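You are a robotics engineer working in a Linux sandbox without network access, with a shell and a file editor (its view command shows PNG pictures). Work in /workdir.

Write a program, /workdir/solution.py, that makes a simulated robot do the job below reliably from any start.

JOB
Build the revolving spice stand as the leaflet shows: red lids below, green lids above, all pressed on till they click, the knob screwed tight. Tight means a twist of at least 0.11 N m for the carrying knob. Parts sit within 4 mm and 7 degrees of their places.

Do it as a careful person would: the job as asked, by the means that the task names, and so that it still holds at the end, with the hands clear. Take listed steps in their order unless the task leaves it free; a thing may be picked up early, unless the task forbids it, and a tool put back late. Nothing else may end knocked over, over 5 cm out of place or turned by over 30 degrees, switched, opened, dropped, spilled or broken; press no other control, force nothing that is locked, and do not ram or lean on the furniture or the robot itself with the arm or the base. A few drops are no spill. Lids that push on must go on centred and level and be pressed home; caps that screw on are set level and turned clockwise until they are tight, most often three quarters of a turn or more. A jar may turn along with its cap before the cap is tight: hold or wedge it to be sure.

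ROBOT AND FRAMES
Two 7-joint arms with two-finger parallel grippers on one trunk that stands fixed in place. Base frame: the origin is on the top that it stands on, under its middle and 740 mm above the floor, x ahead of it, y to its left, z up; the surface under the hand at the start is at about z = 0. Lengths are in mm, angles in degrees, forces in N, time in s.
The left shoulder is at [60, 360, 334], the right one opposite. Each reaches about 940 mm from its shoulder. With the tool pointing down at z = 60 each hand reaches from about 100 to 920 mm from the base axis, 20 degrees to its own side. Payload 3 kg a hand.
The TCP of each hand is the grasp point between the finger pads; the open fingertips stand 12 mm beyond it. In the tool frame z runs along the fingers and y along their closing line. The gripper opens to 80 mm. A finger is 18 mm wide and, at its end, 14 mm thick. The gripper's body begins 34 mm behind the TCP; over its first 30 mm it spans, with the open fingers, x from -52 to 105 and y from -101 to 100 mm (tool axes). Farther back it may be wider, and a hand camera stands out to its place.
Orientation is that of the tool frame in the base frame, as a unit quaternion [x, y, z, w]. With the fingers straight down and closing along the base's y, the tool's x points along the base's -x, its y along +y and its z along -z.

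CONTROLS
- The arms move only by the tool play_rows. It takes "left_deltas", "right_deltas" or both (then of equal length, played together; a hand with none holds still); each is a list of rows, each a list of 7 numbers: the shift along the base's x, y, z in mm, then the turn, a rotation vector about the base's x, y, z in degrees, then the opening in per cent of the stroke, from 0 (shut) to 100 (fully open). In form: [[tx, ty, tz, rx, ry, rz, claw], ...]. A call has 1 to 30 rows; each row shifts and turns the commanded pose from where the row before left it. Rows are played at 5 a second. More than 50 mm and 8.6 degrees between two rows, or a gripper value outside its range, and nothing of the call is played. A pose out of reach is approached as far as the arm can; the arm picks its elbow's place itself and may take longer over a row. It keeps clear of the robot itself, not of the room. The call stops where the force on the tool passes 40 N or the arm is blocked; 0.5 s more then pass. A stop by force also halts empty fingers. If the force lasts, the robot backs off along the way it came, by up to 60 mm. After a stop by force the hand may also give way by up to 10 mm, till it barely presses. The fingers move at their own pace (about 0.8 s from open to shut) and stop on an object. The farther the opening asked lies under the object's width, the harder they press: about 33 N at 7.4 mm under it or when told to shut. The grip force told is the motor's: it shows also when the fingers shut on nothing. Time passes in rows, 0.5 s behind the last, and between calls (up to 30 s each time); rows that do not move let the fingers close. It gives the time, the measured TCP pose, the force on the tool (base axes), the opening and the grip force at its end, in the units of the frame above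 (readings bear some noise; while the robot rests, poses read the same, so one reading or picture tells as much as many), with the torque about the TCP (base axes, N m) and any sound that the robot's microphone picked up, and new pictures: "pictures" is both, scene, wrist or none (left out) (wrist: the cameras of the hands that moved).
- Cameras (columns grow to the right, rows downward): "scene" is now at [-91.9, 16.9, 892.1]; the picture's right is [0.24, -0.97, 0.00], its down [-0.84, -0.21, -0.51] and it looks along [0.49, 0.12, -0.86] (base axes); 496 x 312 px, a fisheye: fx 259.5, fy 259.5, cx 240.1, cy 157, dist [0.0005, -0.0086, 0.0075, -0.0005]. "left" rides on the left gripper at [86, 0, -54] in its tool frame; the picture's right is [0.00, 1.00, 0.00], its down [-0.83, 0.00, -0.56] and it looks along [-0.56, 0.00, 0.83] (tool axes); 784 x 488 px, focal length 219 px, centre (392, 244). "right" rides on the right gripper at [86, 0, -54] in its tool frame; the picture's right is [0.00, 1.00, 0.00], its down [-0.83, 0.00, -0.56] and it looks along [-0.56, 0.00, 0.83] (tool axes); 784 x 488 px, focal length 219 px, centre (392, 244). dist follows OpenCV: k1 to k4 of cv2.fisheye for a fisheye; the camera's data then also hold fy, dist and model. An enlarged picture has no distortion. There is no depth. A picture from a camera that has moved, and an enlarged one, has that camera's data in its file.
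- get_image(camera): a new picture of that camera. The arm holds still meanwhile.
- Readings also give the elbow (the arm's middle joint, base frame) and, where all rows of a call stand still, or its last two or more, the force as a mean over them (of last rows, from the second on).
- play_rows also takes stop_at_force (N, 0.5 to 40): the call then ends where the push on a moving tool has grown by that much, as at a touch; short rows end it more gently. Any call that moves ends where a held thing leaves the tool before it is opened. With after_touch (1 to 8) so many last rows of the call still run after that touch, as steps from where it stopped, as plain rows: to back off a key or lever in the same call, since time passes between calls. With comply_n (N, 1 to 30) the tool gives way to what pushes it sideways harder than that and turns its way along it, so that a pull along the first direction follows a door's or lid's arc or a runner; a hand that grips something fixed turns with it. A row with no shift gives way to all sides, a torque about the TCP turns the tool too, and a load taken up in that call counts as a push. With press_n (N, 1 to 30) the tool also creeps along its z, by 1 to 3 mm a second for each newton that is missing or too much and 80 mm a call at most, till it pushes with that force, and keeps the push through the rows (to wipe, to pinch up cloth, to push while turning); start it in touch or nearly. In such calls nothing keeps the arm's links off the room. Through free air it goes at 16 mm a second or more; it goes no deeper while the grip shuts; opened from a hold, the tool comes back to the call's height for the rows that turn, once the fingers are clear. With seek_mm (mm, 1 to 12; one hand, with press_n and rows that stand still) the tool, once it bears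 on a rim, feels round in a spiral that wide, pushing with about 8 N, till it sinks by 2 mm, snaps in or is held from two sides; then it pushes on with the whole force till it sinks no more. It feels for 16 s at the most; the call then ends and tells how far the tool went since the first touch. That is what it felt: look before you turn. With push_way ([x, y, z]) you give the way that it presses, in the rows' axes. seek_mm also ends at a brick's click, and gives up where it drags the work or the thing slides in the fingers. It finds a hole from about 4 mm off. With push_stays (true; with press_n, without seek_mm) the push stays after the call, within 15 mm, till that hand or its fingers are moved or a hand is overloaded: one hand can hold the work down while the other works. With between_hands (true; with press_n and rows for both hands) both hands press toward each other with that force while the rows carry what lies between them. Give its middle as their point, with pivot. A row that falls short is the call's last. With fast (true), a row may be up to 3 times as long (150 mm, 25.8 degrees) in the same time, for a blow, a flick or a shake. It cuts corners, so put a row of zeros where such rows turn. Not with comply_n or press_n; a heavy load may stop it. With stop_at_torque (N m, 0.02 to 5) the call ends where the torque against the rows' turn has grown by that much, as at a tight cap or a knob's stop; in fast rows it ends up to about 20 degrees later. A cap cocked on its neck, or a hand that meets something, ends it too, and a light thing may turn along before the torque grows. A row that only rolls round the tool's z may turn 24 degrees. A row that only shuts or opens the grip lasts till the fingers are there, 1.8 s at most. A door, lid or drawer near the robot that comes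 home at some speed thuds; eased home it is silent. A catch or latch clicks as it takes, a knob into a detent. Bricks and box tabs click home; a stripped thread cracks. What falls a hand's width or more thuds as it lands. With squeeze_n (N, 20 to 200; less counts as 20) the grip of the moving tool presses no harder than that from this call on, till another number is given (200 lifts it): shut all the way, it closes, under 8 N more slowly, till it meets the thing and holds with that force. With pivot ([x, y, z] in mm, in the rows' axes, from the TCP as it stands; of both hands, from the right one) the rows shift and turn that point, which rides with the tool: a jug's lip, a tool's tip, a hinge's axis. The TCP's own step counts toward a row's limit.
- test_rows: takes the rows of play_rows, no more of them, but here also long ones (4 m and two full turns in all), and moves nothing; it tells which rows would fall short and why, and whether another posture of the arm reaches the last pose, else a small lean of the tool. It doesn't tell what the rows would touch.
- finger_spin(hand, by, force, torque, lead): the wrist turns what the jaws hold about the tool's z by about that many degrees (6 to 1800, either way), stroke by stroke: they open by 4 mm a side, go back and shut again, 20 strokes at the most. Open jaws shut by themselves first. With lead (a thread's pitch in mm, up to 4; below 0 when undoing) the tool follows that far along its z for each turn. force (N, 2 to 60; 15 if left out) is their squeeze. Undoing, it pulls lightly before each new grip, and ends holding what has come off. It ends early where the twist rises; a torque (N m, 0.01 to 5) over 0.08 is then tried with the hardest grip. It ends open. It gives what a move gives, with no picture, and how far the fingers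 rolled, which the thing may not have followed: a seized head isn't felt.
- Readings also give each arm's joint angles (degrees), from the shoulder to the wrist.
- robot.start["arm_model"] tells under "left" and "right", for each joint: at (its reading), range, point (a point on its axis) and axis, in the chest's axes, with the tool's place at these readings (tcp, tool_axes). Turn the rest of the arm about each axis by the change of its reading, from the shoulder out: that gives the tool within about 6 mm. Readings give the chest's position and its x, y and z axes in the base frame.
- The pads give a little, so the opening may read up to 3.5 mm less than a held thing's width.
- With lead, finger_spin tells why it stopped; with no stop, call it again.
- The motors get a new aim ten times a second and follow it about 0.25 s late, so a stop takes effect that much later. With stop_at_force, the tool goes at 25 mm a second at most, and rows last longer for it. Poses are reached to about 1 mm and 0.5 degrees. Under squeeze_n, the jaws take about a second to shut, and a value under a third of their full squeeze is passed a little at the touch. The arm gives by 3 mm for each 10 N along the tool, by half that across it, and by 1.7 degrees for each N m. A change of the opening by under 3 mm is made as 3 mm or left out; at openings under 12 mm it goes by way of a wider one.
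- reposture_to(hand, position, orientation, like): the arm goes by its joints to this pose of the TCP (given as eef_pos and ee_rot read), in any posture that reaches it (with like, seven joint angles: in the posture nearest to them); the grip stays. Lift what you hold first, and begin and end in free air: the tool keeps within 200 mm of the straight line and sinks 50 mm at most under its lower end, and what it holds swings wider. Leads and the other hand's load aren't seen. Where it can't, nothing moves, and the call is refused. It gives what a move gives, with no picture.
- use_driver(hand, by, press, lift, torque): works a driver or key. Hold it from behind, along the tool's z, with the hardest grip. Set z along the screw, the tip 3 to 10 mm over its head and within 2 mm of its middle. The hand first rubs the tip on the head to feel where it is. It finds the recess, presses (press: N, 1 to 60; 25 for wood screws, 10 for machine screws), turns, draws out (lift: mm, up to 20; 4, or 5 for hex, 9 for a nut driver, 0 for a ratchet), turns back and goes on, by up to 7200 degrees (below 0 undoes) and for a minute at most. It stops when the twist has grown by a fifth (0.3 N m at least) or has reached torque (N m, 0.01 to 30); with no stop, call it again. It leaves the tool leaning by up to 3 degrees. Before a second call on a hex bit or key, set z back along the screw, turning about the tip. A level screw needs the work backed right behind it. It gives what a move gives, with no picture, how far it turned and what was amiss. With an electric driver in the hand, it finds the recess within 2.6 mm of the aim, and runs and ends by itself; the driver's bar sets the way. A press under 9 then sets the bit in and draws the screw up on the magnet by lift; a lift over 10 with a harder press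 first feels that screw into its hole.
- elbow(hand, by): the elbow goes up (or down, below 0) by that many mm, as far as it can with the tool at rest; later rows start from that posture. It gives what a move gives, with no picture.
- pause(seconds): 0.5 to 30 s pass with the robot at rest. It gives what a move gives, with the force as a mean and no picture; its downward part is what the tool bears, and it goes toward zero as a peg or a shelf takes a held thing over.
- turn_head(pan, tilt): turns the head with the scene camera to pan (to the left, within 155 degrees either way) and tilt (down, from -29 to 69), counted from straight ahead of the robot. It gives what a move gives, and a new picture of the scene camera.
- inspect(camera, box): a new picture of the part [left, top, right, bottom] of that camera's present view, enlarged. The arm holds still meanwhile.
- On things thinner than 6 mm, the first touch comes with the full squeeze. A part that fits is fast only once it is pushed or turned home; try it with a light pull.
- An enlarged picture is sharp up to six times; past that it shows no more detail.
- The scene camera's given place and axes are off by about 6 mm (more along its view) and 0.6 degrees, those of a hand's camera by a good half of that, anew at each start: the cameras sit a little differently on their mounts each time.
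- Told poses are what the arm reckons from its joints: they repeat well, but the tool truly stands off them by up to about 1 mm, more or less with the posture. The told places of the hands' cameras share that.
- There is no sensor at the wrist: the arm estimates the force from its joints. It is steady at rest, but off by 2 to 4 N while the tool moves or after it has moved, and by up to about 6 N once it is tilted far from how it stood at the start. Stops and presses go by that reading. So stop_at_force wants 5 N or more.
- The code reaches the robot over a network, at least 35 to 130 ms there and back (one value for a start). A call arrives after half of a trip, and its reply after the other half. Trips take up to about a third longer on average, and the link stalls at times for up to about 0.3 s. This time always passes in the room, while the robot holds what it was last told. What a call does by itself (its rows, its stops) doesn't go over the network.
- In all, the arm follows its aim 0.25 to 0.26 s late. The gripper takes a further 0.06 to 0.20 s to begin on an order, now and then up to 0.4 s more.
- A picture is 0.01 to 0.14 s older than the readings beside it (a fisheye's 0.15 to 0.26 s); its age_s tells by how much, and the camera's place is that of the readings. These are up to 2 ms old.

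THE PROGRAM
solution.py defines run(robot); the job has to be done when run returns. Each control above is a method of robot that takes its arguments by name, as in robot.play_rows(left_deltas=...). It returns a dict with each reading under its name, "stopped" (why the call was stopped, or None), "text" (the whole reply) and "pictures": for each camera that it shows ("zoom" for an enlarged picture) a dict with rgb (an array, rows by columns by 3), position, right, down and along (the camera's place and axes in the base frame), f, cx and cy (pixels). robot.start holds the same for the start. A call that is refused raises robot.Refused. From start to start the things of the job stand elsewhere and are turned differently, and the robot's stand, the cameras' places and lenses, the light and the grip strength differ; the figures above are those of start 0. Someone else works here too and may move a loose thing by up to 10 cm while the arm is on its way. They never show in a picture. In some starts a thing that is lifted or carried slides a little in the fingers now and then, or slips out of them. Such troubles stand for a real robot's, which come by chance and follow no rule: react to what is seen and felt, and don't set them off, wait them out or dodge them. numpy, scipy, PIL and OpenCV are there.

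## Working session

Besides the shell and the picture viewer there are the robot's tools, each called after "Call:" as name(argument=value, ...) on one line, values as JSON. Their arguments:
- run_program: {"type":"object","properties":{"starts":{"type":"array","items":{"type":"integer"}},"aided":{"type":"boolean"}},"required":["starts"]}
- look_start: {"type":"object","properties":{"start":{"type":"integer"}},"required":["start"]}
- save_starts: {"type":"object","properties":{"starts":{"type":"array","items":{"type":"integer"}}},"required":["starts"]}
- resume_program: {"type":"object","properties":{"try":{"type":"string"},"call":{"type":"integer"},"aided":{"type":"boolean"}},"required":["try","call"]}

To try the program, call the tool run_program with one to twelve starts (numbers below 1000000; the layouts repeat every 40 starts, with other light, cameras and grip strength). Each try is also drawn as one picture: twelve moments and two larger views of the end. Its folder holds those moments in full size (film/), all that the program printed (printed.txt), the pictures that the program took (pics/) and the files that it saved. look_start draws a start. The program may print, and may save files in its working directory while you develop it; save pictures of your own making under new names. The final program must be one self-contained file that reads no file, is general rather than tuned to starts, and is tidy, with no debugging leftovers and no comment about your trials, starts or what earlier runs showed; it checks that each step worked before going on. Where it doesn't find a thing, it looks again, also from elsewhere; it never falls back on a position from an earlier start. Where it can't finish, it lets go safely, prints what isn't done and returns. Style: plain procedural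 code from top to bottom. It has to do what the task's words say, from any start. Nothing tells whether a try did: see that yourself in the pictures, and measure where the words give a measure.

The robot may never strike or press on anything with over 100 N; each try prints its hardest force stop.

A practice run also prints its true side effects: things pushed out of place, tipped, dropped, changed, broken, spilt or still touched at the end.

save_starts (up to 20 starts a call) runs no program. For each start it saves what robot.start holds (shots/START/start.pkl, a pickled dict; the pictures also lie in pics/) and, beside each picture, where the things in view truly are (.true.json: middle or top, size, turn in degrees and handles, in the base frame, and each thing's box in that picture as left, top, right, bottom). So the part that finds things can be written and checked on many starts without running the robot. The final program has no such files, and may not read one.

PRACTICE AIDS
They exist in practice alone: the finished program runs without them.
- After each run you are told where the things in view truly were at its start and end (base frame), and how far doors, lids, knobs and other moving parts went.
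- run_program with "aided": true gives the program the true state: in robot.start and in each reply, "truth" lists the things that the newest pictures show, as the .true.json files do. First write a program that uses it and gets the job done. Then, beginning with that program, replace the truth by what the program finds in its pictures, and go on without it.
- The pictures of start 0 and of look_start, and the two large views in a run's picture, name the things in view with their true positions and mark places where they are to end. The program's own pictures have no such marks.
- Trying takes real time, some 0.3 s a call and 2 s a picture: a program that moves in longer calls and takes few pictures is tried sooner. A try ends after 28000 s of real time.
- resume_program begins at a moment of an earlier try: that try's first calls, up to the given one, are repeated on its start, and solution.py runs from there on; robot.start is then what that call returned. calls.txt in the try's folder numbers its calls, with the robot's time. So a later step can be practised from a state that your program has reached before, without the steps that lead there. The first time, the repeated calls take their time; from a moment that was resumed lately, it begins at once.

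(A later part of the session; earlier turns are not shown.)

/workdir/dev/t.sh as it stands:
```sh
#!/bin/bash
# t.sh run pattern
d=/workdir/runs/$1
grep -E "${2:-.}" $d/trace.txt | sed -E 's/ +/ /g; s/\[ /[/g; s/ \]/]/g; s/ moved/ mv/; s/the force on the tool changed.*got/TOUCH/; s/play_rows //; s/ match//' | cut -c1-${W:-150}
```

Call:
run_program(starts=[42,47], aided=true)

```text
start 42: the program ran to its end; ended at 260 s after 204 calls; force stops 0; side effects: none; picture: runs/043_start42/film.png
truly, at the start (base frame, mm): spice stand foot middle [359.0, 66.0, 81.0], turned -9.0 degrees; jar carousel middle [483.0, 268.0, 15.0], turned -89.0 degrees; spice jar middle [222.0, 469.0, 34.0], turned -95.0 degrees; spice jar middle [348.0, 210.0, 34.0], turned 175.0 degrees; spice jar middle [306.0, 346.0, 34.0], turned 166.0 degrees; spice jar middle [497.0, 461.0, 34.0], turned -19.0 degrees; jar carousel middle [659.0, -108.0, 15.0], turned -109.0 degrees; spice jar middle [493.0, -170.0, 34.0], turned -64.0 degrees; spice jar middle [333.0, -414.0, 34.0], turned 71.0 degrees; spice jar middle [516.0, -342.0, 34.0], turned 128.0 degrees; spice jar middle [450.0, -436.0, 34.0], turned 79.0 degrees; spacer tube middle [553.0, 401.0, 35.0], turned -120.0 degrees; jar lid middle [544.0, 42.0, 9.0], turned -7.0 degrees; jar lid middle [100.0, 37.0, 9.0], turned 68.0 degrees; jar lid middle [126.0, 199.0, 9.0], turned -4.0 degrees; jar lid middle [292.0, -188.0, 9.0], turned -68.0 degrees
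truly, at the end (base frame, mm): spice stand foot middle [359.0, 66.0, 81.0], turned -9.0 degrees; jar carousel middle [483.0, 268.0, 15.0], turned -89.0 degrees; spice jar middle [222.0, 469.0, 34.0], turned -95.0 degrees; spice jar middle [348.0, 210.0, 34.0], turned 175.0 degrees; spice jar middle [306.0, 346.0, 34.0], turned 166.0 degrees; spice jar middle [497.0, 461.0, 34.0], turned -19.0 degrees; jar carousel middle [659.0, -108.0, 15.0], turned -109.0 degrees; spice jar middle [493.0, -170.0, 34.0], turned -64.0 degrees; spice jar middle [333.0, -414.0, 34.0], turned 71.0 degrees; spice jar middle [516.0, -342.0, 34.0], turned 128.0 degrees; spice jar middle [450.0, -436.0, 34.0], turned 79.0 degrees; jar lid middle [501.0, -30.0, 9.0], turned -5.0 degrees; jar lid middle [100.0, 37.0, 9.0], turned 68.0 degrees; jar lid middle [126.0, 199.0, 9.0], turned -4.0 degrees; jar lid middle [290.0, -183.0, 9.0], turned -69.0 degrees; jar lid middle [447.0, -253.0, 9.0], turned 95.0 degrees
red lid -30 True best shift [array([-45., -78.,   0.])] moved [-45. -74.  -0.] 0.94
green lid 46 True best shift [array([ -8., -44.,   0.])] moved [-3.  3. 14.] 0.13
knob -30 False best shift [] moved [ 0. -1.  0.] 0.47
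red lid 54 True best shift [array([-45.,  78.,   0.])] moved [-7.  4. 14.] 0.11
green lid -15 False best shift [] moved [ 0. -0. -0.] 0.88

start 47: the program ran to its end; ended at 311 s after 225 calls; force stops 1, the hardest at 40 N; side effects: none; picture: runs/043_start47/film.png
truly, at the start (base frame, mm): spice stand foot middle [397.0, 173.0, 81.0], turned -103.0 degrees; jar carousel middle [485.0, 360.0, 15.0], turned -90.0 degrees; spice jar middle [373.0, 534.0, 34.0], turned -59.0 degrees; spice jar middle [310.0, 636.0, 34.0], turned -63.0 degrees; spice jar middle [529.0, 647.0, 34.0], turned 74.0 degrees; jar carousel middle [520.0, -41.0, 15.0], turned -100.0 degrees; spice jar middle [69.0, 94.0, 34.0], turned -168.0 degrees; spice jar middle [158.0, -93.0, 34.0], turned 79.0 degrees; spice jar middle [551.0, 97.0, 34.0], turned -14.0 degrees; spice jar middle [499.0, -224.0, 34.0], turned -131.0 degrees; spacer tube middle [541.0, 188.0, 35.0], turned 65.0 degrees; jar lid middle [264.0, 189.0, 9.0], turned -43.0 degrees; jar lid middle [240.0, -51.0, 9.0], turned 25.0 degrees; jar lid middle [487.0, 530.0, 9.0], turned 26.0 degrees; jar lid middle [364.0, -32.0, 9.0], turned -13.0 degrees; jar lid middle [407.0, -316.0, 9.0], turned -118.0 degrees
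truly, at the end (base frame, mm): spice stand foot middle [397.0, 173.0, 81.0], turned -103.0 degrees; jar carousel middle [485.0, 360.0, 15.0], turned -90.0 degrees; spice jar middle [373.0, 534.0, 34.0], turned -59.0 degrees; spice jar middle [188.0, 460.0, 34.0], turned -167.0 degrees; spice jar middle [310.0, 636.0, 34.0], turned -63.0 degrees; spice jar middle [529.0, 647.0, 34.0], turned 74.0 degrees; jar carousel middle [520.0, -41.0, 15.0], turned -100.0 degrees; spice jar middle [69.0, 94.0, 34.0], turned -168.0 degrees; spice jar middle [158.0, -93.0, 34.0], turned 79.0 degrees; spice jar middle [551.0, 97.0, 34.0], turned -14.0 degrees; spice jar middle [499.0, -224.0, 34.0], turned -131.0 degrees; spacer tube middle [541.0, 188.0, 35.0], turned 65.0 degrees; jar lid middle [246.0, 156.0, 9.0], turned -43.0 degrees; jar lid middle [240.0, -51.0, 9.0], turned 25.0 degrees; jar lid middle [487.0, 530.0, 9.0], turned 26.0 degrees; jar lid middle [358.0, 7.0, 9.0], turned -13.0 degrees
red lid -30 True best shift [array([-8., 44.,  0.])] moved [-6. 39.  0.] 0.96
red lid 46 True best shift [array([ 69., -58.,   0.])] moved [ 39. -21.  14.] 0.02
knob -30 True best shift [array([ 34., -29.,   0.])] moved [ 14. -18.  -1.] 0.66
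green lid 54 True best shift [array([ 8., 44.,  0.])] moved [ 4. 22. -0.] 0.93
red lid -15 True best shift [array([-23., -39.,   0.])] moved [-19. -32.  -0.] 0.84
```

```bash
cd /workdir && ls src dev | head -80 && wc -l src/*.py && W=300 dev/t.sh 043_start47 'stop_at_force|press_n|FAILED|leant' | head -30
```

```text
dev:
H.py
S.py
c1.py
c2.py
c3.py
c4.py
c5.py
c6.py
cases.txt
dbg.py
drop.py
drop2.py
e1.py
e10.py
e11.py
e2.py
e3.py
e4.py
e5.py
e6.py
e7.py
e8.py
e9.py
e_ends.py
e_flip.py
f1.py
f10.py
f11.py
f2.py
f3.py
f4.py
f5.py
f6.py
f7.py
f8.py
f9.py
fitdim.py
kin.py
lib0.py
names.py
none.py
prof.py
q1.py
q10.py
q11.py
q12.py
q13.py
q2.py
q3.py
q4.py
q5.py
q6.py
q7.py
q8.py
q9.py
res.sh
row.py
show.py
slides.py
sub.py
sum.py
sv.py
sv2.py
t.sh
tr.sh
u.py
v1.py
v2.py
why.py
x_drag.py

src:
00_head.py
05_parts.py
10_geometry.py
20_robot.py
30_room.py
40_vision.py
50_survey.py
   35 src/00_head.py
   51 src/05_parts.py
  105 src/10_geometry.py
  102 src/20_robot.py
  160 src/30_room.py
  261 src/40_vision.py
  229 src/50_survey.py
  341 src/60_handling.py
  196 src/65_fallen.py
  236 src/70_steps.py
   77 src/80_begin.py
 1793 total
[163 t=194] left {'stop_at_force': 9} p [358.9, -24.4, 37.9] F [0.0, 0.1, 1.0] T [0.0, -0.06, -0.01] open 1.5 | 
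[164 t=195] left {'stop_at_force': 6} p [358.6, -24.4, 32.7] F [0.0, -1.1, 2.7] T [0.11, -0.16, -0.01] open 1.5 | stopped in row 3 (left hand): TOUCH
[165 t=198] left {'press_n': 8, 'push_way': [0, 0, -1]} p [352.2, 18.1, 32.6] F [0.8, -2.8, 9.8] T [-0.05, -0.09, -0.08] open 1.6 | 
[175 t=215] left {'stop_at_force': 9} p [247.5, -45.0, 35.3] F [0.5, -0.8, 1.0] T [0.11, -0.11, -0.17] open 1.5 | 
[176 t=216] left {'stop_at_force': 6} p [247.6, -44.7, 32.5] F [0.1, 0.9, 2.4] T [-0.18, -0.18, -0.04] open 1.5 | stopped in row 3 (left hand): TOUCH
[177 t=220] left {'press_n': 8, 'push_way': [0, 0, -1]} p [314.5, -102.0, 14.5] F [-6.9, 5.8, 9.7] T [-0.17, 0.03, -0.04] open 1.2 | 
[187 t=238] left {'stop_at_force': 9} p [145.1, 105.5, 49.7] F [-0.8, 0.7, 1.6] T [-0.11, -0.12, -0.18] open 1.5 | 
[188 t=239] left {'stop_at_force': 6} p [145.1, 105.2, 46.7] F [0.1, 0.5, 3.8] T [-0.02, -0.14, -0.14] open 1.5 | stopped in row 3 (left hand): TOUCH
[189 t=242] left {'press_n': 8, 'push_way': [0, 0, -1]} p [161.9, 91.3, 46.8] F [-1.0, 0.0, 1.6] T [-0.11, -0.16, -0.1] open 1.5 | stopped in row 11 (left hand): the force on the tool passed its limit at 40 N (the readings are from after the stop); the commanded pose is now the measured one
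[200 t=265] left {'stop_at_force': 9} p [378.5, -207.2, 36.9] F [-0.2, -2.0, 0.9] T [0.11, 0.13, 0.19] open 1.5 | 
[201 t=266] left {'stop_at_force': 6} p [379.0, -208.2, 32.2] F [-1.3, -1.5, 4.6] T [0.1, -0.32, 0.11] open 1.5 | stopped in row 4 (left hand): TOUCH
[202 t=270] left {'press_n': 8, 'push_way': [0, 0, -1]} p [385.8, -165.2, 31.9] F [-2.2, -6.2, 7.9] T [0.09, -0.13, 0.2] open 1.9 | 
[216 t=299] right {'stop_at_force': 9} p [254.4, 193.1, 37.0] F [-1.8, 0.6, 1.5] T [-0.06, -0.44, 0.07] open 2.5 | 
[217 t=300] right {'stop_at_force': 6} p [254.7, 193.0, 32.3] F [-1.7, -2.7, 3.7] T [0.15, -0.51, -0.08] open 2.5 | stopped in row 3 (right hand): TOUCH
[218 t=303] right {'press_n': 8, 'push_way': [0, 0, -1]} p [233.0, 154.9, 32.0] F [1.1, 3.4, 8.9] T [-0.08, 0.01, 0.08] open 2.5 | 
```

```bash
cd /workdir && cat src/65_fallen.py
```

```text
# ------------------------------------------------------------ fallen parts

ANY_HEIGHT = {'jar': (14, 30, 46), 'spacer': (8, 35, 62), 'knob': (66,), 'red lid': (9,), 'green lid': (9,)}


def covered(picture, part):
    """The pixels that a part takes up."""
    mask = np.zeros(picture['log'].shape[:2], np.uint8)
    for piece in PIECES[part['kind']]:
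        pixels = project(picture, part['p'] + column(*piece) @ part['R'].T)
        cv2.fillConvexPoly(mask, cv2.convexHull(np.rint(np.clip(pixels, -3000, 3000)).astype(np.int32)), 1)
    return mask > 0


def unexplained(picture, kind):
    """An image that is 1 where a kind's colour shows for no known reason, -1 where it does not, 0 where that is hidden."""
    image, front = picture['shades'].copy(), np.isnan(picture['shades'][..., 0])
    for other in sorted(standing(), key=lambda other: -other['p'][2]):
        mask = covered(picture, other) & ~front
        front |= mask
        flat = other['kind'] in ('foot', 'carousel') and mask.any()
        image[mask] = (image[mask] - np.median(image[mask], 0)) * [2.2, 1, 2.2] if flat else np.nan
    red, light, blue = np.moveaxis(image, -1, 0)
    sign = {'red lid': ramp(red, 0.25, 0.5), 'green lid': ramp(-red, 0.15, 0.35), 'jar': ramp(blue, 0.02, 0.09),
            'knob': ramp(blue, 0.1, 0.22) * ramp(-light, 0.05, 0.3), 'spacer': ramp(light, 0.2, 0.7)}[kind]
    return cv2.GaussianBlur(np.nan_to_num(2 * sign - 1).astype(np.float32), (0, 0), 0.6)


def skin(kind):
    """Points spread over a part's surface, about its middle, with normals as long as their share of it."""
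    found, ring = [], level(np.arange(0, 360, 20.0))
    for (r0, z0), (r1, z1) in zip(PROFILE[kind], PROFILE[kind][1:]):
        n = int(np.hypot(r1 - r0, z1 - z0) / 6) + 1
        for r, z in np.linspace((r0, z0), (r1, z1), 2 * n + 1)[1::2]:
            found.append([r * ring + (z - HEIGHT[kind] / 2) * UP, ((z1 - z0) * ring - (r1 - r0) * UP) * r / n])
    points, normals = np.concatenate(found, 1)
    return points, normals / np.linalg.norm(normals, axis=1).sum()


def likeliest(pictures, kind, base):
    """The pose on or beside a base in which a part best fills the unexplained patches of its colour."""
    images = [unexplained(picture, kind) for picture in pictures]
    points, normals = skin(kind)
    chance = np.random.default_rng(state['surveys'])
    middles = base['p'] + chance.uniform([-120, -120, 0], [120, 120, 105], (6000, 3))
    axes = unit(chance.normal(size=(6000, 3)))
    for step in (12, 9, 7, 5, 4, 3, 2, 1.5, 1, 0.7, 0):
        lowest = RADIUS[kind] * np.hypot(*axes.T[:2]) + HEIGHT[kind] / 2 * abs(axes[:, 2])
        off = np.hypot(*(middles - base['p']).T[:2])
        floor, ceiling = np.where(off < 70, base['p'][2] + 3, -1), np.where(off < 85, base['p'][2] + 80, 12)
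        middles[:, 2] = lowest + np.clip(middles[:, 2] - lowest, floor, ceiling)
        across = unit(np.cross(UP, axes))
        frames = np.stack([np.cross(across, axes), across, axes], 1)
        score = 0
        for picture, image in zip(pictures, images):
            shown = abs((frames @ unit(picture['eye'] - middles)[..., None])[..., 0] @ normals.T)
            filled = np.nan_to_num(sample(image, project(picture, middles[:, None] + points @ frames)))
            score += 2 * (shown * filled).sum(1) / len(pictures) - (off > 125)
        best = np.argsort(-score)[:80].repeat(20)
        middles = middles[best] + step * chance.normal(size=(len(best), 3))
        axes = unit(axes[best] + step / 30 * chance.normal(size=(len(best), 3)))
    p = middles[0] - axes[0] * HEIGHT[kind] / 2
    return {'kind': kind, 'p': p, 'R': frames[best[0]].T, 'match': score.max(), 'fallen': True}


def views_round(base):
    """Pictures of the foot or a carousel from four sides."""
    pictures = []
    for x, y in ((-40, 0), (60, 130), (170, 0), (60, -130)):
        hand = overlook(base['p'] + [x, y, -70])
        if hand:
            if base.get('tier') is not None and not pictures:
                sight_stand(hand)
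            picture = corrected(hand, call('get_image', camera=hand)['pictures'][hand])
            pictures.append({**picture, 'shades': shades(picture)})
    return pictures


def find_fallen():
    """Seeks a part that the table does not show, since it lies on or against the stand or a loose carousel."""
    missing = [kind for kind in ANY_HEIGHT if number_of(kind) < COUNT[kind]]
    bases = [top_of_stand()] + [part for part in state['loose'] if part['kind'] == 'carousel']
    for base in bases if missing else ():
        pictures = views_round(base)
        for kind in missing if len(pictures) > 1 else ():
            part = likeliest(pictures, kind, base)
            if part['match'] < 0.12 or cdist([middle_of(part)], state['furniture']).min(initial=99) < 20:
                continue
            state['loose'].append(part)
            state['unknown'] = state['unknown'][cdist(state['unknown'][:, :2], [middle_of(part)[:2]])[:, 0] > 50]
            hand = overlook(middle_of(part) - 70 * UP)
            if hand:
                refine(hand, part)
            return


def any_grips(kind):
    """All ways to hold a part, however it lies, that leave it clear of the palm."""
    body = points_of({'kind': kind, 'p': np.zeros(3), 'R': np.eye(3)})
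    found = [grip_at(0, z, 0, tilt, GRIP[kind][0], play)
             for z, tilt, play in product(ANY_HEIGHT.get(kind, ()), range(-180, 180, 15), (7, 3))]
    found = [{**grip, 'p': grip['p'] - RADIUS[kind] / 4 * grip['R'][:, 2]} for grip in found]
    found += [grip_by_ends(kind, 0, roll) for roll in (90, -90) if kind in BY_ENDS]
    return [grip for grip in found if box_gap((body - grip['p']) @ grip['R'], HAND) > 3]


def any_takes(part, cloud):
    """The hands and grips that can take an awkward part, the best first."""
    takes = [(stance['merit'] + 1.5 * grip['play'] - 0.05 * lean(-stance['R'][:, 2]), hand, grip)
             for grip, hand in product(any_grips(part['kind']), SIDE) if not barred(hand, part, grip)
             for stance in stances(hand, {**part, 'fallen': True}, grip, cloud)[:1]]
    return [take[1:] for take in sorted(takes, key=lambda take: -take[0])]


def rescue(part):
    """Takes an awkward part by any grip and sets it in a free place. Tells whether it did."""
    cloud = obstacles(part)
    takes = any_takes(part, cloud)[:20]
    everywhere = free_places({**part, 'fallen': True}) if takes else []
    for hand, grip in takes:
        places = [place for place in everywhere if stances(hand, place, grip, cloud)]
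        if places:
            part['fallen'] = True
            pick(hand, part, grip)
            put_down(hand, places)
            return True
    return False


def ways_out(part, cloud):
    """Level shifts by which a part can slide into the open, the best first."""
    tree, body = cKDTree(cloud), points_of(part)
    found = []
    for far, way in product((90, 45), level(np.arange(0, 360, 20.0))):
        rooms = [tree.query(body + step * way)[0].min() for step in np.linspace(0, far, 7)]
        if min(rooms[1:]) > min(rooms[0] - 1, 8) and rooms[-1] > min(rooms[0] + 10, 60) and wall_gap(body + far * way) > 20:
            off_middle = apart(middle_of(part) + far * way, MIDDLE)
            found.append((min(rooms[-1], 70) + 50 * abs(way @ part['R'][:, 2]) - 0.2 * off_middle, far * way))
    return [shift for _, shift in sorted(found, key=lambda one: -one[0])]


def drag(part):
    """Presses the shut fingertips on a part that cannot be gripped and draws it out. Tells whether it did."""
    cloud, body = obstacles(part), points_of(part)
    top = body[body[:, 2] > body[:, 2].max() - 2]
    freest = top[cKDTree(cloud).query(top)[0].argmax()]
    spot = {'kind': part['kind'], 'p': 0.35 * freest + 0.65 * top.mean(0), 'R': np.eye(3)}
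    tips = [{**grip_at(0, 0, 0, tilt, 0, 1), 'p': pointing(0, tilt) @ [9 * np.sign(tilt), 0, -12]} for tilt in TILTS]
    touches = [(hand, grip) for grip, hand in product(tips, SIDE) if stances(hand, spot, grip, cloud)]
    for shift, (hand, grip) in product(ways_out(part, cloud) if body[:, 2].min() < 10 else (), touches):
        passed = np.concatenate([cloud, cloud - shift / 2, cloud - shift])
        if not stances(hand, spot, grip, passed):
            continue
        park(OTHER[hand])
        open_for(hand, grip)
        stance = hover(hand, spot, grip, passed)
        if stance:
            glide(hand, stance['p'] + 5 * UP, step=15, may_stop=True, stop_at_force=9)
            lower(hand, 20, 6)
            p, R = state['aim'][hand]
            play(hand, [(p, R)] * 5 + between((p, R), (p + shift, R), 6), may_stop=True, press_n=8, push_way=[0, 0, -1])
            rise(hand, 15)
            return True
    return False


def take_jar_off(fallen):
    """Takes the nearest open jar off the stand if such jars keep the hands from a fallen part. Tells whether it did."""
    built, loose, tier = state['built'], state['loose'], top_of_stand()['tier']
    lidded = [part['cup'] for part in built if part['kind'].endswith('lid') and part['tier'] == tier]
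    jars = [part for part in built if name_of(part)[:2] == ('jar', tier) and part['cup'] not in lidded]
    jars.sort(key=lambda jar: apart(jar['p'], middle_of(fallen)))
    for jar in jars if jars and any_takes(fallen, obstacles(fallen, *jars)) else ():
        part = {'kind': 'jar', 'p': jar['p'], 'R': jar['R']}
        state['built'], state['loose'] = [other for other in built if other is not jar], loose + [part]
        if move_aside(part):
            return True
    state['built'], state['loose'] = built, loose
    return False


def make_way(wanted):
    """Rights or moves one of the wanted parts so that it can be gripped, or else one of their neighbours."""
    def distance(part):
        return min((apart(middle_of(part), middle_of(other)) - RADIUS[part['kind']] for other in crowded), default=999)

    if any(move_aside(part) for part in wanted):
        return
    crowded = [part for part in wanted if can_grip(part, obstacles(*state['loose']))]
    neighbours = [part for part in sorted(state['loose'], key=distance) if distance(part) < 150 and 'moved' not in part]
    if any(move_aside(part) for part in neighbours) or any(rescue(part) for part in wanted):
        return
    kind = wanted[0]['kind']
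    raise Failed(f'a {kind} had to be drawn out' if any(drag(part) for part in wanted) else f'no {kind} is in reach')
```

```bash
cd /workdir && cat src/00_head.py src/05_parts.py src/10_geometry.py src/20_robot.py src/30_room.py
```

```text
"""Builds the revolving spice stand in the order of its leaflet.

Units are mm, degrees and N. A part is a dict with its kind, the middle of its
underside p and its rotation R (z along its axis), both in the base frame.
"""
from itertools import product

import cv2
import numpy as np
from scipy import ndimage
from scipy.optimize import least_squares
from scipy.spatial import cKDTree
from scipy.spatial.distance import cdist
from scipy.spatial.transform import Rotation

SIDE = {'left': 1, 'right': -1}
OTHER = {'left': 'right', 'right': 'left'}
UP = np.array([0.0, 0.0, 1.0])
STANDING, LYING, INVERTED = range(3)
STROKE = 80.0
JOINT_RANGE = np.array([[-164, 164], [-99, 99], [-164, 164], [6, 174],
                        [-164, 164], [-33, 179], [-209, 119]], float)
PARKED = np.array([0, -25, 0, 85, 0, 90, -45], float)

state = {}


class Failed(Exception):
    """A step that went wrong, so that the table has to be looked over again."""


class Blocked(Failed):
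    """A plan that proved impossible before anything was touched."""


# ------------------------------------------------------------------- parts

# Profiles (radius, height) from the middle of the underside to the middle of the top.
LID = [(0, 0), (22.67, 0), (22.67, 16.5), (21.2, 18), (0, 18)]
PROFILE = {
    'foot': [(0, 0), (67.7, 0), (67.7, 9.3), (66, 11), (0, 11)],
    'rod': [(0, 162), (3.95, 162), (2.96, 163), (0, 163)],
    'carousel': [(0, 0), (81.85, 0), (81.85, 4.2), (0, 4.2)],
    'jar': [(0, 0), (19.7, 0), (21.9, 2.2), (21.9, 56), (18.4, 58), (18.4, 67), (17.45, 68), (0, 68)],
    'red lid': LID,
    'green lid': LID,
    'spacer': [(0, 0), (11.95, 0), (11.95, 70), (0, 70)],
    'knob': [(0, 0), (11.95, 0), (11.95, 52.5), (15.8, 56.3), (15.8, 74.1), (12.7, 77.2), (0, 77.2)],
}
RADIUS = {kind: max(r for r, _ in profile) for kind, profile in PROFILE.items()}
HEIGHT = {kind: profile[-1][1] for kind, profile in PROFILE.items()} | {'carousel': 30.0}
COUNT = {'carousel': 2, 'red lid': 4, 'green lid': 4, 'knob': 1, 'spacer': 1, 'jar': 8}

CUP_CIRCLE, CUP_OUTSIDE, CUP_INSIDE, CUP_RIM, CUP_FLOOR = 54.0, 26.15, 24.65, 16.0, 4.2
HUB, BORE = 12.95, 4.5
CUPS = CUP_CIRCLE * np.array([[1, 0, 0], [0, 1, 0], [-1, 0, 0], [0, -1, 0]])
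ROD_TOP, TIER = 163.0, 100.0

# Height of each part's underside in the lower tier; the upper one stands TIER higher.
SEAT = {'foot': 0.0, 'carousel': 20.0, 'jar': 24.2, 'red lid': 82.0, 'green lid': 82.0, 'spacer': 50.0, 'knob': 50.0}

# The parts as solid cylinders: radius, lowest and highest z, and the x and y of the axis.
PIECES = {kind: [(RADIUS[kind], 0, HEIGHT[kind], 0, 0)] for kind in PROFILE} | {
    'foot': [(68, 0, 11, 0, 0), (21, 11, 20, 0, 0), (4, 20, ROD_TOP, 0, 0)],
    'carousel': [(82, 0, CUP_FLOOR, 0, 0), (HUB, 0, 30, 0, 0), *((CUP_OUTSIDE, 0, CUP_RIM, x, y) for x, y, _ in CUPS)],
    'jar': [(22, 0, 56, 0, 0), (18.4, 56, 68, 0, 0)],
    'rod': [(4, ROD_TOP - 2, ROD_TOP, 0, 0)],
    'knob': [(12, 0, 54, 0, 0), (16, 54, 77, 0, 0)],
}

# Round edges on the parts' tops: radius, middle, reach and step in degrees from the side
# of the eye, and 1 where the inside is the brighter.
MARKS = {
    'rod': [(3.95, 162 * UP, 180, 6, 1), (2.96, 163 * UP, 180, 6, 1)],
    'spacer': [(11.95, 70 * UP, 85, 3, 1), (BORE, 70 * UP, 180, 12, -1)],
    'jar': [(17.45, 68 * UP, 180, 4, 1), (15.9, 68 * UP, 180, 3, -1), (18.4, 58 * UP, 80, 3, -1), (21.9, 56 * UP, 80, 3, 1)],
    'carousel': [(BORE, 30 * UP, 180, 12, -1), (HUB, 30 * UP, 180, 6, 1)] + [
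        (radius, cup + CUP_RIM * UP, 180, 6, sign) for cup in CUPS for radius, sign in ((CUP_OUTSIDE, 1), (CUP_INSIDE, -1))],
}

# Weights on the logarithms of red, green and blue that make a part brighter than its ground.
TINT = {'foot': (-1, -0.2, 0.7), 'knob': (-1, -0.2, 0.7), 'rod': (0.33, 0.33, 0.33),
        'carousel': (0.2, 0.3, 0.5), 'spacer': (-0.3, 0.3, 0.8), 'jar': (-1.2, 0.15, 1.65),
        'red lid': (1, -0.7, -0.3), 'green lid': (-1, 1, 0)}


# ---------------------------------------------------------------- geometry

def unit(v):
    return v / np.maximum(np.linalg.norm(v, axis=-1, keepdims=True), 1e-9)


def about(axis, angle):
    """Rotation by an angle about x (0), y (1) or z (2)."""
    c, s = np.cos(np.radians(angle)), np.sin(np.radians(angle))
    i, j = (axis + 1) % 3, (axis + 2) % 3
    R = np.eye(3)
    R[i, i], R[i, j], R[j, i], R[j, j] = c, -s, s, c
    return R


def turn_of(R):
    return Rotation.from_matrix(R).as_rotvec(degrees=True)


def turned(vector):
    return Rotation.from_rotvec(vector, degrees=True).as_matrix()


def level(angle):
    """Level unit vector(s) at these angles from the x axis."""
    a = np.radians(angle)
    return np.stack([np.cos(a), np.sin(a), 0 * a], -1)


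def bearing(v):
    return np.degrees(np.arctan2(v[..., 1], v[..., 0]))


def lean(axis):
    """Angle of a unit vector from straight up."""
    return np.degrees(np.arccos(np.clip(axis[2], -1, 1)))


def apart(a, b):
    return float(np.linalg.norm((a - b)[:2]))


def pointing(yaw, tilt=0.0):
    """Tool rotation, fingers down. The camera looks toward yaw; a tilt raises it."""
    return about(2, yaw) @ about(1, 180 + tilt)


def attitude(part):
    return round(lean(part['R'][:, 2]) / 90)


def middle_of(part):
    return part['p'] + part['R'][:, 2] * HEIGHT[part['kind']] / 2


def resting(kind, spot, how=STANDING, yaw=0.0):
    """A part on the table with its middle over a spot. Lying, it has its top toward yaw and its x downward."""
    R = about(2, yaw) @ about(1, 85.9 if (kind, how) == ('knob', LYING) else 90 * how)
    height = HEIGHT[kind] / 2 if how != LYING else 14.5 if kind == 'knob' else RADIUS[kind]
    return {'kind': kind, 'p': spot + height * UP - R[:, 2] * HEIGHT[kind] / 2, 'R': R}


# -------------------------------------------------------------- kinematics

def shoulder(hand):
    return np.array([60.0, 360.0 * SIDE[hand], 334.0])


def forward(hand, q):
    """Tool position and rotation, elbow and wrist at these joint readings."""
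    s = -SIDE[hand]
    R = about(2, s * q[0]) @ about(1, q[1]) @ about(2, s * q[2])
    elbow = shoulder(hand) + R @ [82.5, 0, 316]
    R = R @ about(1, q[3])
    wrist = elbow + R @ [-82.5, 0, 384]
    R = R @ about(2, s * q[4]) @ about(1, q[5])
    return wrist + R @ [-88, 0, 207], R @ about(2, s * q[6]), elbow, wrist


def posture(hand, p, R):
    """Joints that reach a pose with the elbow upright and room to spare, or None."""
    s = -SIDE[hand]
    q7 = np.arange(-195.0, 106.0)
    x6 = level(-s * q7) @ R.T
    y6 = np.cross(R[:, 2], x6)
    span = p - 207 * R[:, 2] + 88 * x6 - shoulder(hand)
    length = np.linalg.norm(span, axis=1)
    upper, fore = np.hypot(316, 82.5), np.hypot(384, 82.5)
    at_elbow = np.clip((upper ** 2 + fore ** 2 - length ** 2) / (2 * upper * fore), -1, 1)
    at_shoulder = np.clip((upper ** 2 + length ** 2 - fore ** 2) / (2 * upper * length), -1, 1)
    q1 = bearing(span)
    q2 = np.arccos(span[:, 2] / length) - np.arccos(at_shoulder) - np.arctan2(82.5, 316)
    q4 = np.pi - np.arccos(at_elbow) + np.arctan2(82.5, 316) + np.arctan2(82.5, 384)
    forearm = level(q1) * np.sin(q2 + q4)[:, None] + UP * np.cos(q2 + q4)[:, None]
    y4 = level(q1 + 90)
    q5 = np.arctan2((np.cross(y4, y6) * forearm).sum(1), (y4 * y6).sum(1))
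    q6 = np.arctan2(-(forearm * x6).sum(1), forearm @ R[:, 2])
    q = np.stack([s * q1, *np.degrees([q2, 0 * q2, q4, s * q5, q6]), q7], 1)
    good = ((q > JOINT_RANGE[:, 0] + 3) & (q < JOINT_RANGE[:, 1] - 3)).all(1)
    good &= (length < upper + fore - 15) & (abs(q[:, 0]) < 125) & (abs(q[:, 4]) < 110)
    miss = abs((forearm * y6).sum(1))
    good &= miss < 0.012
    return q[np.where(good, miss + abs(q5) / 30, 1).argmin()] if good.any() else None


# ------------------------------------------------------------- robot calls

def call(control, **arguments):
    reply = getattr(state['robot'], control)(**arguments)
    state['now'].update(reply)
    return reply


def pose(hand):
    now = state['now']
    return (np.array(now[hand + '_eef_pos'], float),
            Rotation.from_quat(now[hand + '_ee_rot']).as_matrix())


def joints(hand):
    return np.array(state['now'][hand + '_joint angles'], float)


def opening(hand):
    return state['now'][hand + '_opening']


def carried(hand):
    """The part that a hand holds, in the base frame, or None."""
    load = state['load'][hand]
    p, R = pose(hand)
    return load and {**load, 'p': p + R @ load['p'], 'R': R @ load['R']}


def take_up(hand, part):
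    """Notes where a part sits in the hand."""
    p, R = pose(hand)
    state['load'][hand] = {'kind': part['kind'], 'p': (part['p'] - p) @ R, 'R': R.T @ part['R']}


def between(a, b, step=45.0, turn=8.0):
    """Poses on the straight way from pose a to pose b."""
    shift, spin = b[0] - a[0], turn_of(b[1] @ a[1].T)
    n = int(np.ceil(max(np.linalg.norm(shift) / step, np.linalg.norm(spin) / turn, 1)))
    return [(a[0] + shift * i / n, turned(spin * i / n) @ a[1]) for i in range(1, n + 1)]


def rows_for(hand, poses):
    """Rows through the poses, in the tenths that the robot plays, and the pose where they end."""
    p, R = state['aim'][hand]
    rows = []
    for next_p, next_R in poses:
        shift, turn = np.round(next_p - p, 1), np.round(turn_of(next_R @ R.T), 1)
        rows.append([*shift.tolist(), *turn.tolist(), 100 * state['gap'][hand] / STROKE])
        p, R = p + shift, turned(turn) @ R
    return rows, (p, R)


def in_reach(hand, poses):
    stride = int(np.ceil(len(poses) / 30))
    rows = rows_for(hand, poses[::-1][::stride][::-1])[0]
    return 'fall short' not in call('test_rows', **{hand + '_deltas': rows})['text']


def play(hand, poses, may_stop=False, **options):
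    """Moves through the poses and gives the last reply."""
    for i in range(0, len(poses), 30):
        rows, end = rows_for(hand, poses[i:i + 30])
        reply = call('play_rows', **{hand + '_deltas': rows}, **options)
        strayed = np.linalg.norm(pose(hand)[0] - end[0]) > 6 and 'stop_at_force' not in options
        state['aim'][hand] = pose(hand) if reply['stopped'] or strayed else end
        if state['load'][hand] and opening(hand) < state['grip'][hand]['width'] - 8:
            state['load'][hand] = None
            raise Failed(f'the {hand} hand lost its load')
        if not may_stop and (reply['stopped'] or strayed):
            raise Failed(f"the {hand} hand stopped short: {reply['stopped']}")
        if reply['stopped']:
            break
    return reply


def glide(hand, p, R=None, step=45.0, **options):
    aim = state['aim'][hand]
    return play(hand, between(aim, (p, aim[1] if R is None else R), step), **options)


def rise(hand, by, step=45.0, **options):
    return glide(hand, state['aim'][hand][0] + by * UP, step=step, **options)


def jaws(hand, gap, **options):
    state['gap'][hand] = float(np.clip(gap, 0, STROKE))
    return play(hand, [state['aim'][hand]], **options)


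def reposture(hand, p, R, q):
    """Goes by the joints to a pose close by, which also sets the elbow upright."""
    try:
        reply = call('reposture_to', hand=hand, position=p.tolist(), like=q.tolist(),
                     orientation=Rotation.from_matrix(R).as_quat().tolist())
    except state['robot'].Refused:
        return
    state['aim'][hand] = pose(hand) if reply['stopped'] else (p, R)
    if reply['stopped']:
        raise Failed(f"the {hand} hand stopped short: {reply['stopped']}")


# ---------------------------------------------------------- keeping clear

# The hand as rounded boxes in the tool frame: middle, half sizes, corner radius about z.
HAND = np.array([[0, 0, -49, 20, 103, 15, 8], [0, 0, -82, 27, 104, 18, 15],
                 [-41, 0, -64, 11, 18, 22, 0], [95, 0, -66, 21, 17, 21, 0],
                 [54, 0, -84, 26, 9, 12, 0], [0, 0, -180, 44, 44, 80, 44],
                 [0, -62, -140, 30, 30, 24, 22], [0, 75, -118, 12, 32, 14, 8]], float)
CORNERS = np.array([[x, y, z] for x in (-1, 1) for y in (-1, 1) for z in (-1, 1)], float)
HAND_CORNERS = (HAND[:, None, :3] + HAND[:, None, 3:6] * CORNERS).reshape(-1, 3)


def column(radius, low, high, x=0.0, y=0.0):
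    """Points on the side and the ends of an upright cylinder."""
    def ring(r, z):
        return level(np.linspace(0, 360, int(0.8 * r) + 4, endpoint=False)) * r + [x, y, z]
    side = [ring(radius, z) for z in np.linspace(low, high, int((high - low) / 11) + 2)]
    ends = [ring(r, z) for r in np.arange(0, radius - 4, 10) for z in (low, high)]
    return np.concatenate(side + ends)


OWN = np.concatenate([column(48, 0, 500, -5, 0)] + [
    column(radius, low, high, x, y + side) for y in (360, -360) for radius, low, high, x, side in (
        (72, 0, 140, 60, 0), (95, 0, 25, 30, 0), (60, 140, 400, 60, 0), (58, 230, 400, 60, 72), (58, 230, 400, 60, -72))])


def points_of(part):
    return part['p'] + np.concatenate([column(*piece) for piece in PIECES[part['kind']]]) @ part['R'].T


def standing(*without):
    return [part for part in state['loose'] + state['built'] if not any(part is other for other in without)]


def top_of_stand():
    """The highest carousel on the stand, or its foot."""
    return [part for part in state['built'] if part['kind'] in ('foot', 'carousel')][-1]


def obstacles(*without):
    """Points on everything that stands on the table, the robot's own feet included."""
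    parts = [points_of(part) for part in standing(*without)]
    return np.concatenate([OWN, state['furniture'], state['unknown'], *parts])


def box_gap(points, boxes):
    """Least distance from the points to rounded boxes, below zero inside one."""
    least, points = 30.0, np.ascontiguousarray(points.T)
    for box in boxes:
        d = abs(points - box[:3, None]) - box[3:6, None]
        x, y, z = d[:, (d < 30).all(0)]
        x, y = x + box[6], y + box[6]
        side = np.hypot(np.maximum(x, 0), np.maximum(y, 0)) + np.minimum(np.maximum(x, y), 0) - box[6]
        gaps = np.hypot(np.maximum(side, 0), np.maximum(z, 0)) + np.minimum(np.maximum(side, z), 0)
        least = gaps.min(initial=least)
    return least


def wall_gap(points):
    back, right, left = state['walls']
    return min(back - points[:, 0].max(), points[:, 1].min() - right, left - points[:, 1].max())


def hand_gap(p, R, gap, cloud, load=None):
    """Clearance of the hand, opened by gap, and of its load."""
    cloud = cloud[(abs(cloud[:, 0] - p[0]) < 300) & (abs(cloud[:, 1] - p[1]) < 300) & (cloud[:, 2] > p[2] - 130)]
    fingers = [[0, s * (gap / 2 + y), z, 10, wide, 11.5, 3]
               for s in (1, -1) for y, z, wide in ((7.5, 0.5, 7.5), (15, -22.5, 13.5))]
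    corners = p + HAND_CORNERS @ R.T
    least = min(box_gap((cloud - p) @ R, np.vstack([HAND, fingers])), wall_gap(corners), corners[:, 2].min())
    if load is not None:
        r, half = RADIUS[load['kind']], HEIGHT[load['kind']] / 2
        inside = ((cloud - p) @ R - load['p']) @ load['R']
        least = min(least, box_gap(inside, np.array([[0, 0, half, r, r, half, r]])))
    return least


def arm_gap(hand, q, cloud):
    """Clearance of the wrist, the forearm and the elbow, which may swing out on the way."""
    p, R, elbow, wrist = forward(hand, q)
    axle = 65 * np.cross(R[:, 2], unit(p - 207 * R[:, 2] - wrist))
    balls = np.array([wrist + axle, wrist - axle] + [wrist + f * (elbow - wrist) for f in (0, 0.25, 0.5, 1)])
    radii = np.array([58, 58, 70, 72, 72, 100])
    cloud = cloud[cloud[:, 2] > (balls[:, 2] - radii).min() - 30]
    cloud = cloud[np.hypot(*(cloud - shoulder(hand)).T[:2]) > 132]
    nearest = cdist(balls, cloud).min(1, initial=200)
    return min(min(gap, wall_gap(ball[None]), ball[2]) - r for gap, ball, r in zip(nearest, balls, radii))


def sweep(hand, q0, q1):
    """Joint sets on the way from q0 to q1, a row apart."""
    for n in range(max(1, int(abs(q1 - q0).max() / 12)), 200):
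        way = [q0 + (q1 - q0) * i / n for i in range(n + 1)]
        poses = [forward(hand, q) for q in way]
        if all(np.linalg.norm(a[0] - b[0]) < 44 and np.trace(a[1] @ b[1].T) > 1 + 2 * np.cos(np.radians(7.2))
               for a, b in zip(poses, poses[1:])):
            break
    return way[1:]


def raised(hand, p, R, height, pull):
    """A posture over p at that height, pulled toward the open table and drawn in or out as the arm needs."""
    p = p + pull * unit(([420, 220 * SIDE[hand], 0] - p) * [1, 1, 0])
    outward = unit((p - shoulder(hand)) * [1, 1, 0])
    for shift in (0, 30, -30, 60, -60, 100, -100):
        q = posture(hand, np.array([p[0], p[1], max(p[2], height)]) + shift * outward, R)
        if q is not None:
            return q
    return None


def routes(hand, p, R, q, margin):
    """Ways to a pose that stay clear of everything, each as low as it can be; only their ends may be narrow."""
    cloud, load = obstacles(), state['load'][hand]
    here, q0 = state['aim'][hand], joints(hand)
    gap = max(opening(hand), state['gap'][hand])

    def room(q):
        return min(hand_gap(*forward(hand, q)[:2], gap, cloud, load), arm_gap(hand, q, cloud))

    first, last = room(q0), room(q)
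    for narrow, *pulls in product((0, 4, 9), (0, 150), (0, 150)) if last >= margin else ():
        for height in (0, 150, 210, 270, 330, 400, 480):
            stops = [raised(hand, *end, height, pull) for end, pull in zip((here, (p, R)), pulls)
                     if end[0][2] < height - 10 or pull]
            stops = [q0] + [s for s in stops if s is not None] + [q]
            way = [step for a, b in zip(stops, stops[1:]) for step in sweep(hand, a, b)]
            rows = np.arange(len(way) - 1)
            needed = np.minimum(*[min(end - 2, 3 if narrow else 20) + 2 * np.maximum(away - narrow, 0)
                                  for end, away in ((first, rows), (last, rows[::-1]))])
            if all(room(way[i]) >= min(20, needed[i]) for i in sorted(rows, key=lambda i: i % 3)):
                poses = [forward(hand, step)[:2] for step in way[:-1]]
                yield [c for a, b in zip([here] + poses, poses + [(p, R)]) for c in between(a, b, 49, 8.3)]
                break


def travel(hand, p, R, then=(), q=None, margin=2.0):
    """Goes round all obstacles to a pose that is clear by margin, if the poses in then can follow.

    Tells whether it did.
    """
    q = posture(hand, p, R) if q is None else q
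    for way in () if q is None else routes(hand, p, R, q, margin):
        if in_reach(hand, way + list(then)):
            play(hand, way)
            if abs(joints(hand) - q).max() > 8:
                reposture(hand, p, R, q)
            return True
    return False


def park(hand):
    """Folds an arm up, out of the other one's way."""
    if abs(joints(hand) - PARKED)[[1, 3, 5]].max() < 8:
        return
    p, R = forward(hand, PARKED)[:2]
    if not travel(hand, p, R, q=PARKED):
        rise(hand, max(0, 330 - pose(hand)[0][2]), may_stop=True)
        reposture(hand, p, R, PARKED)
```

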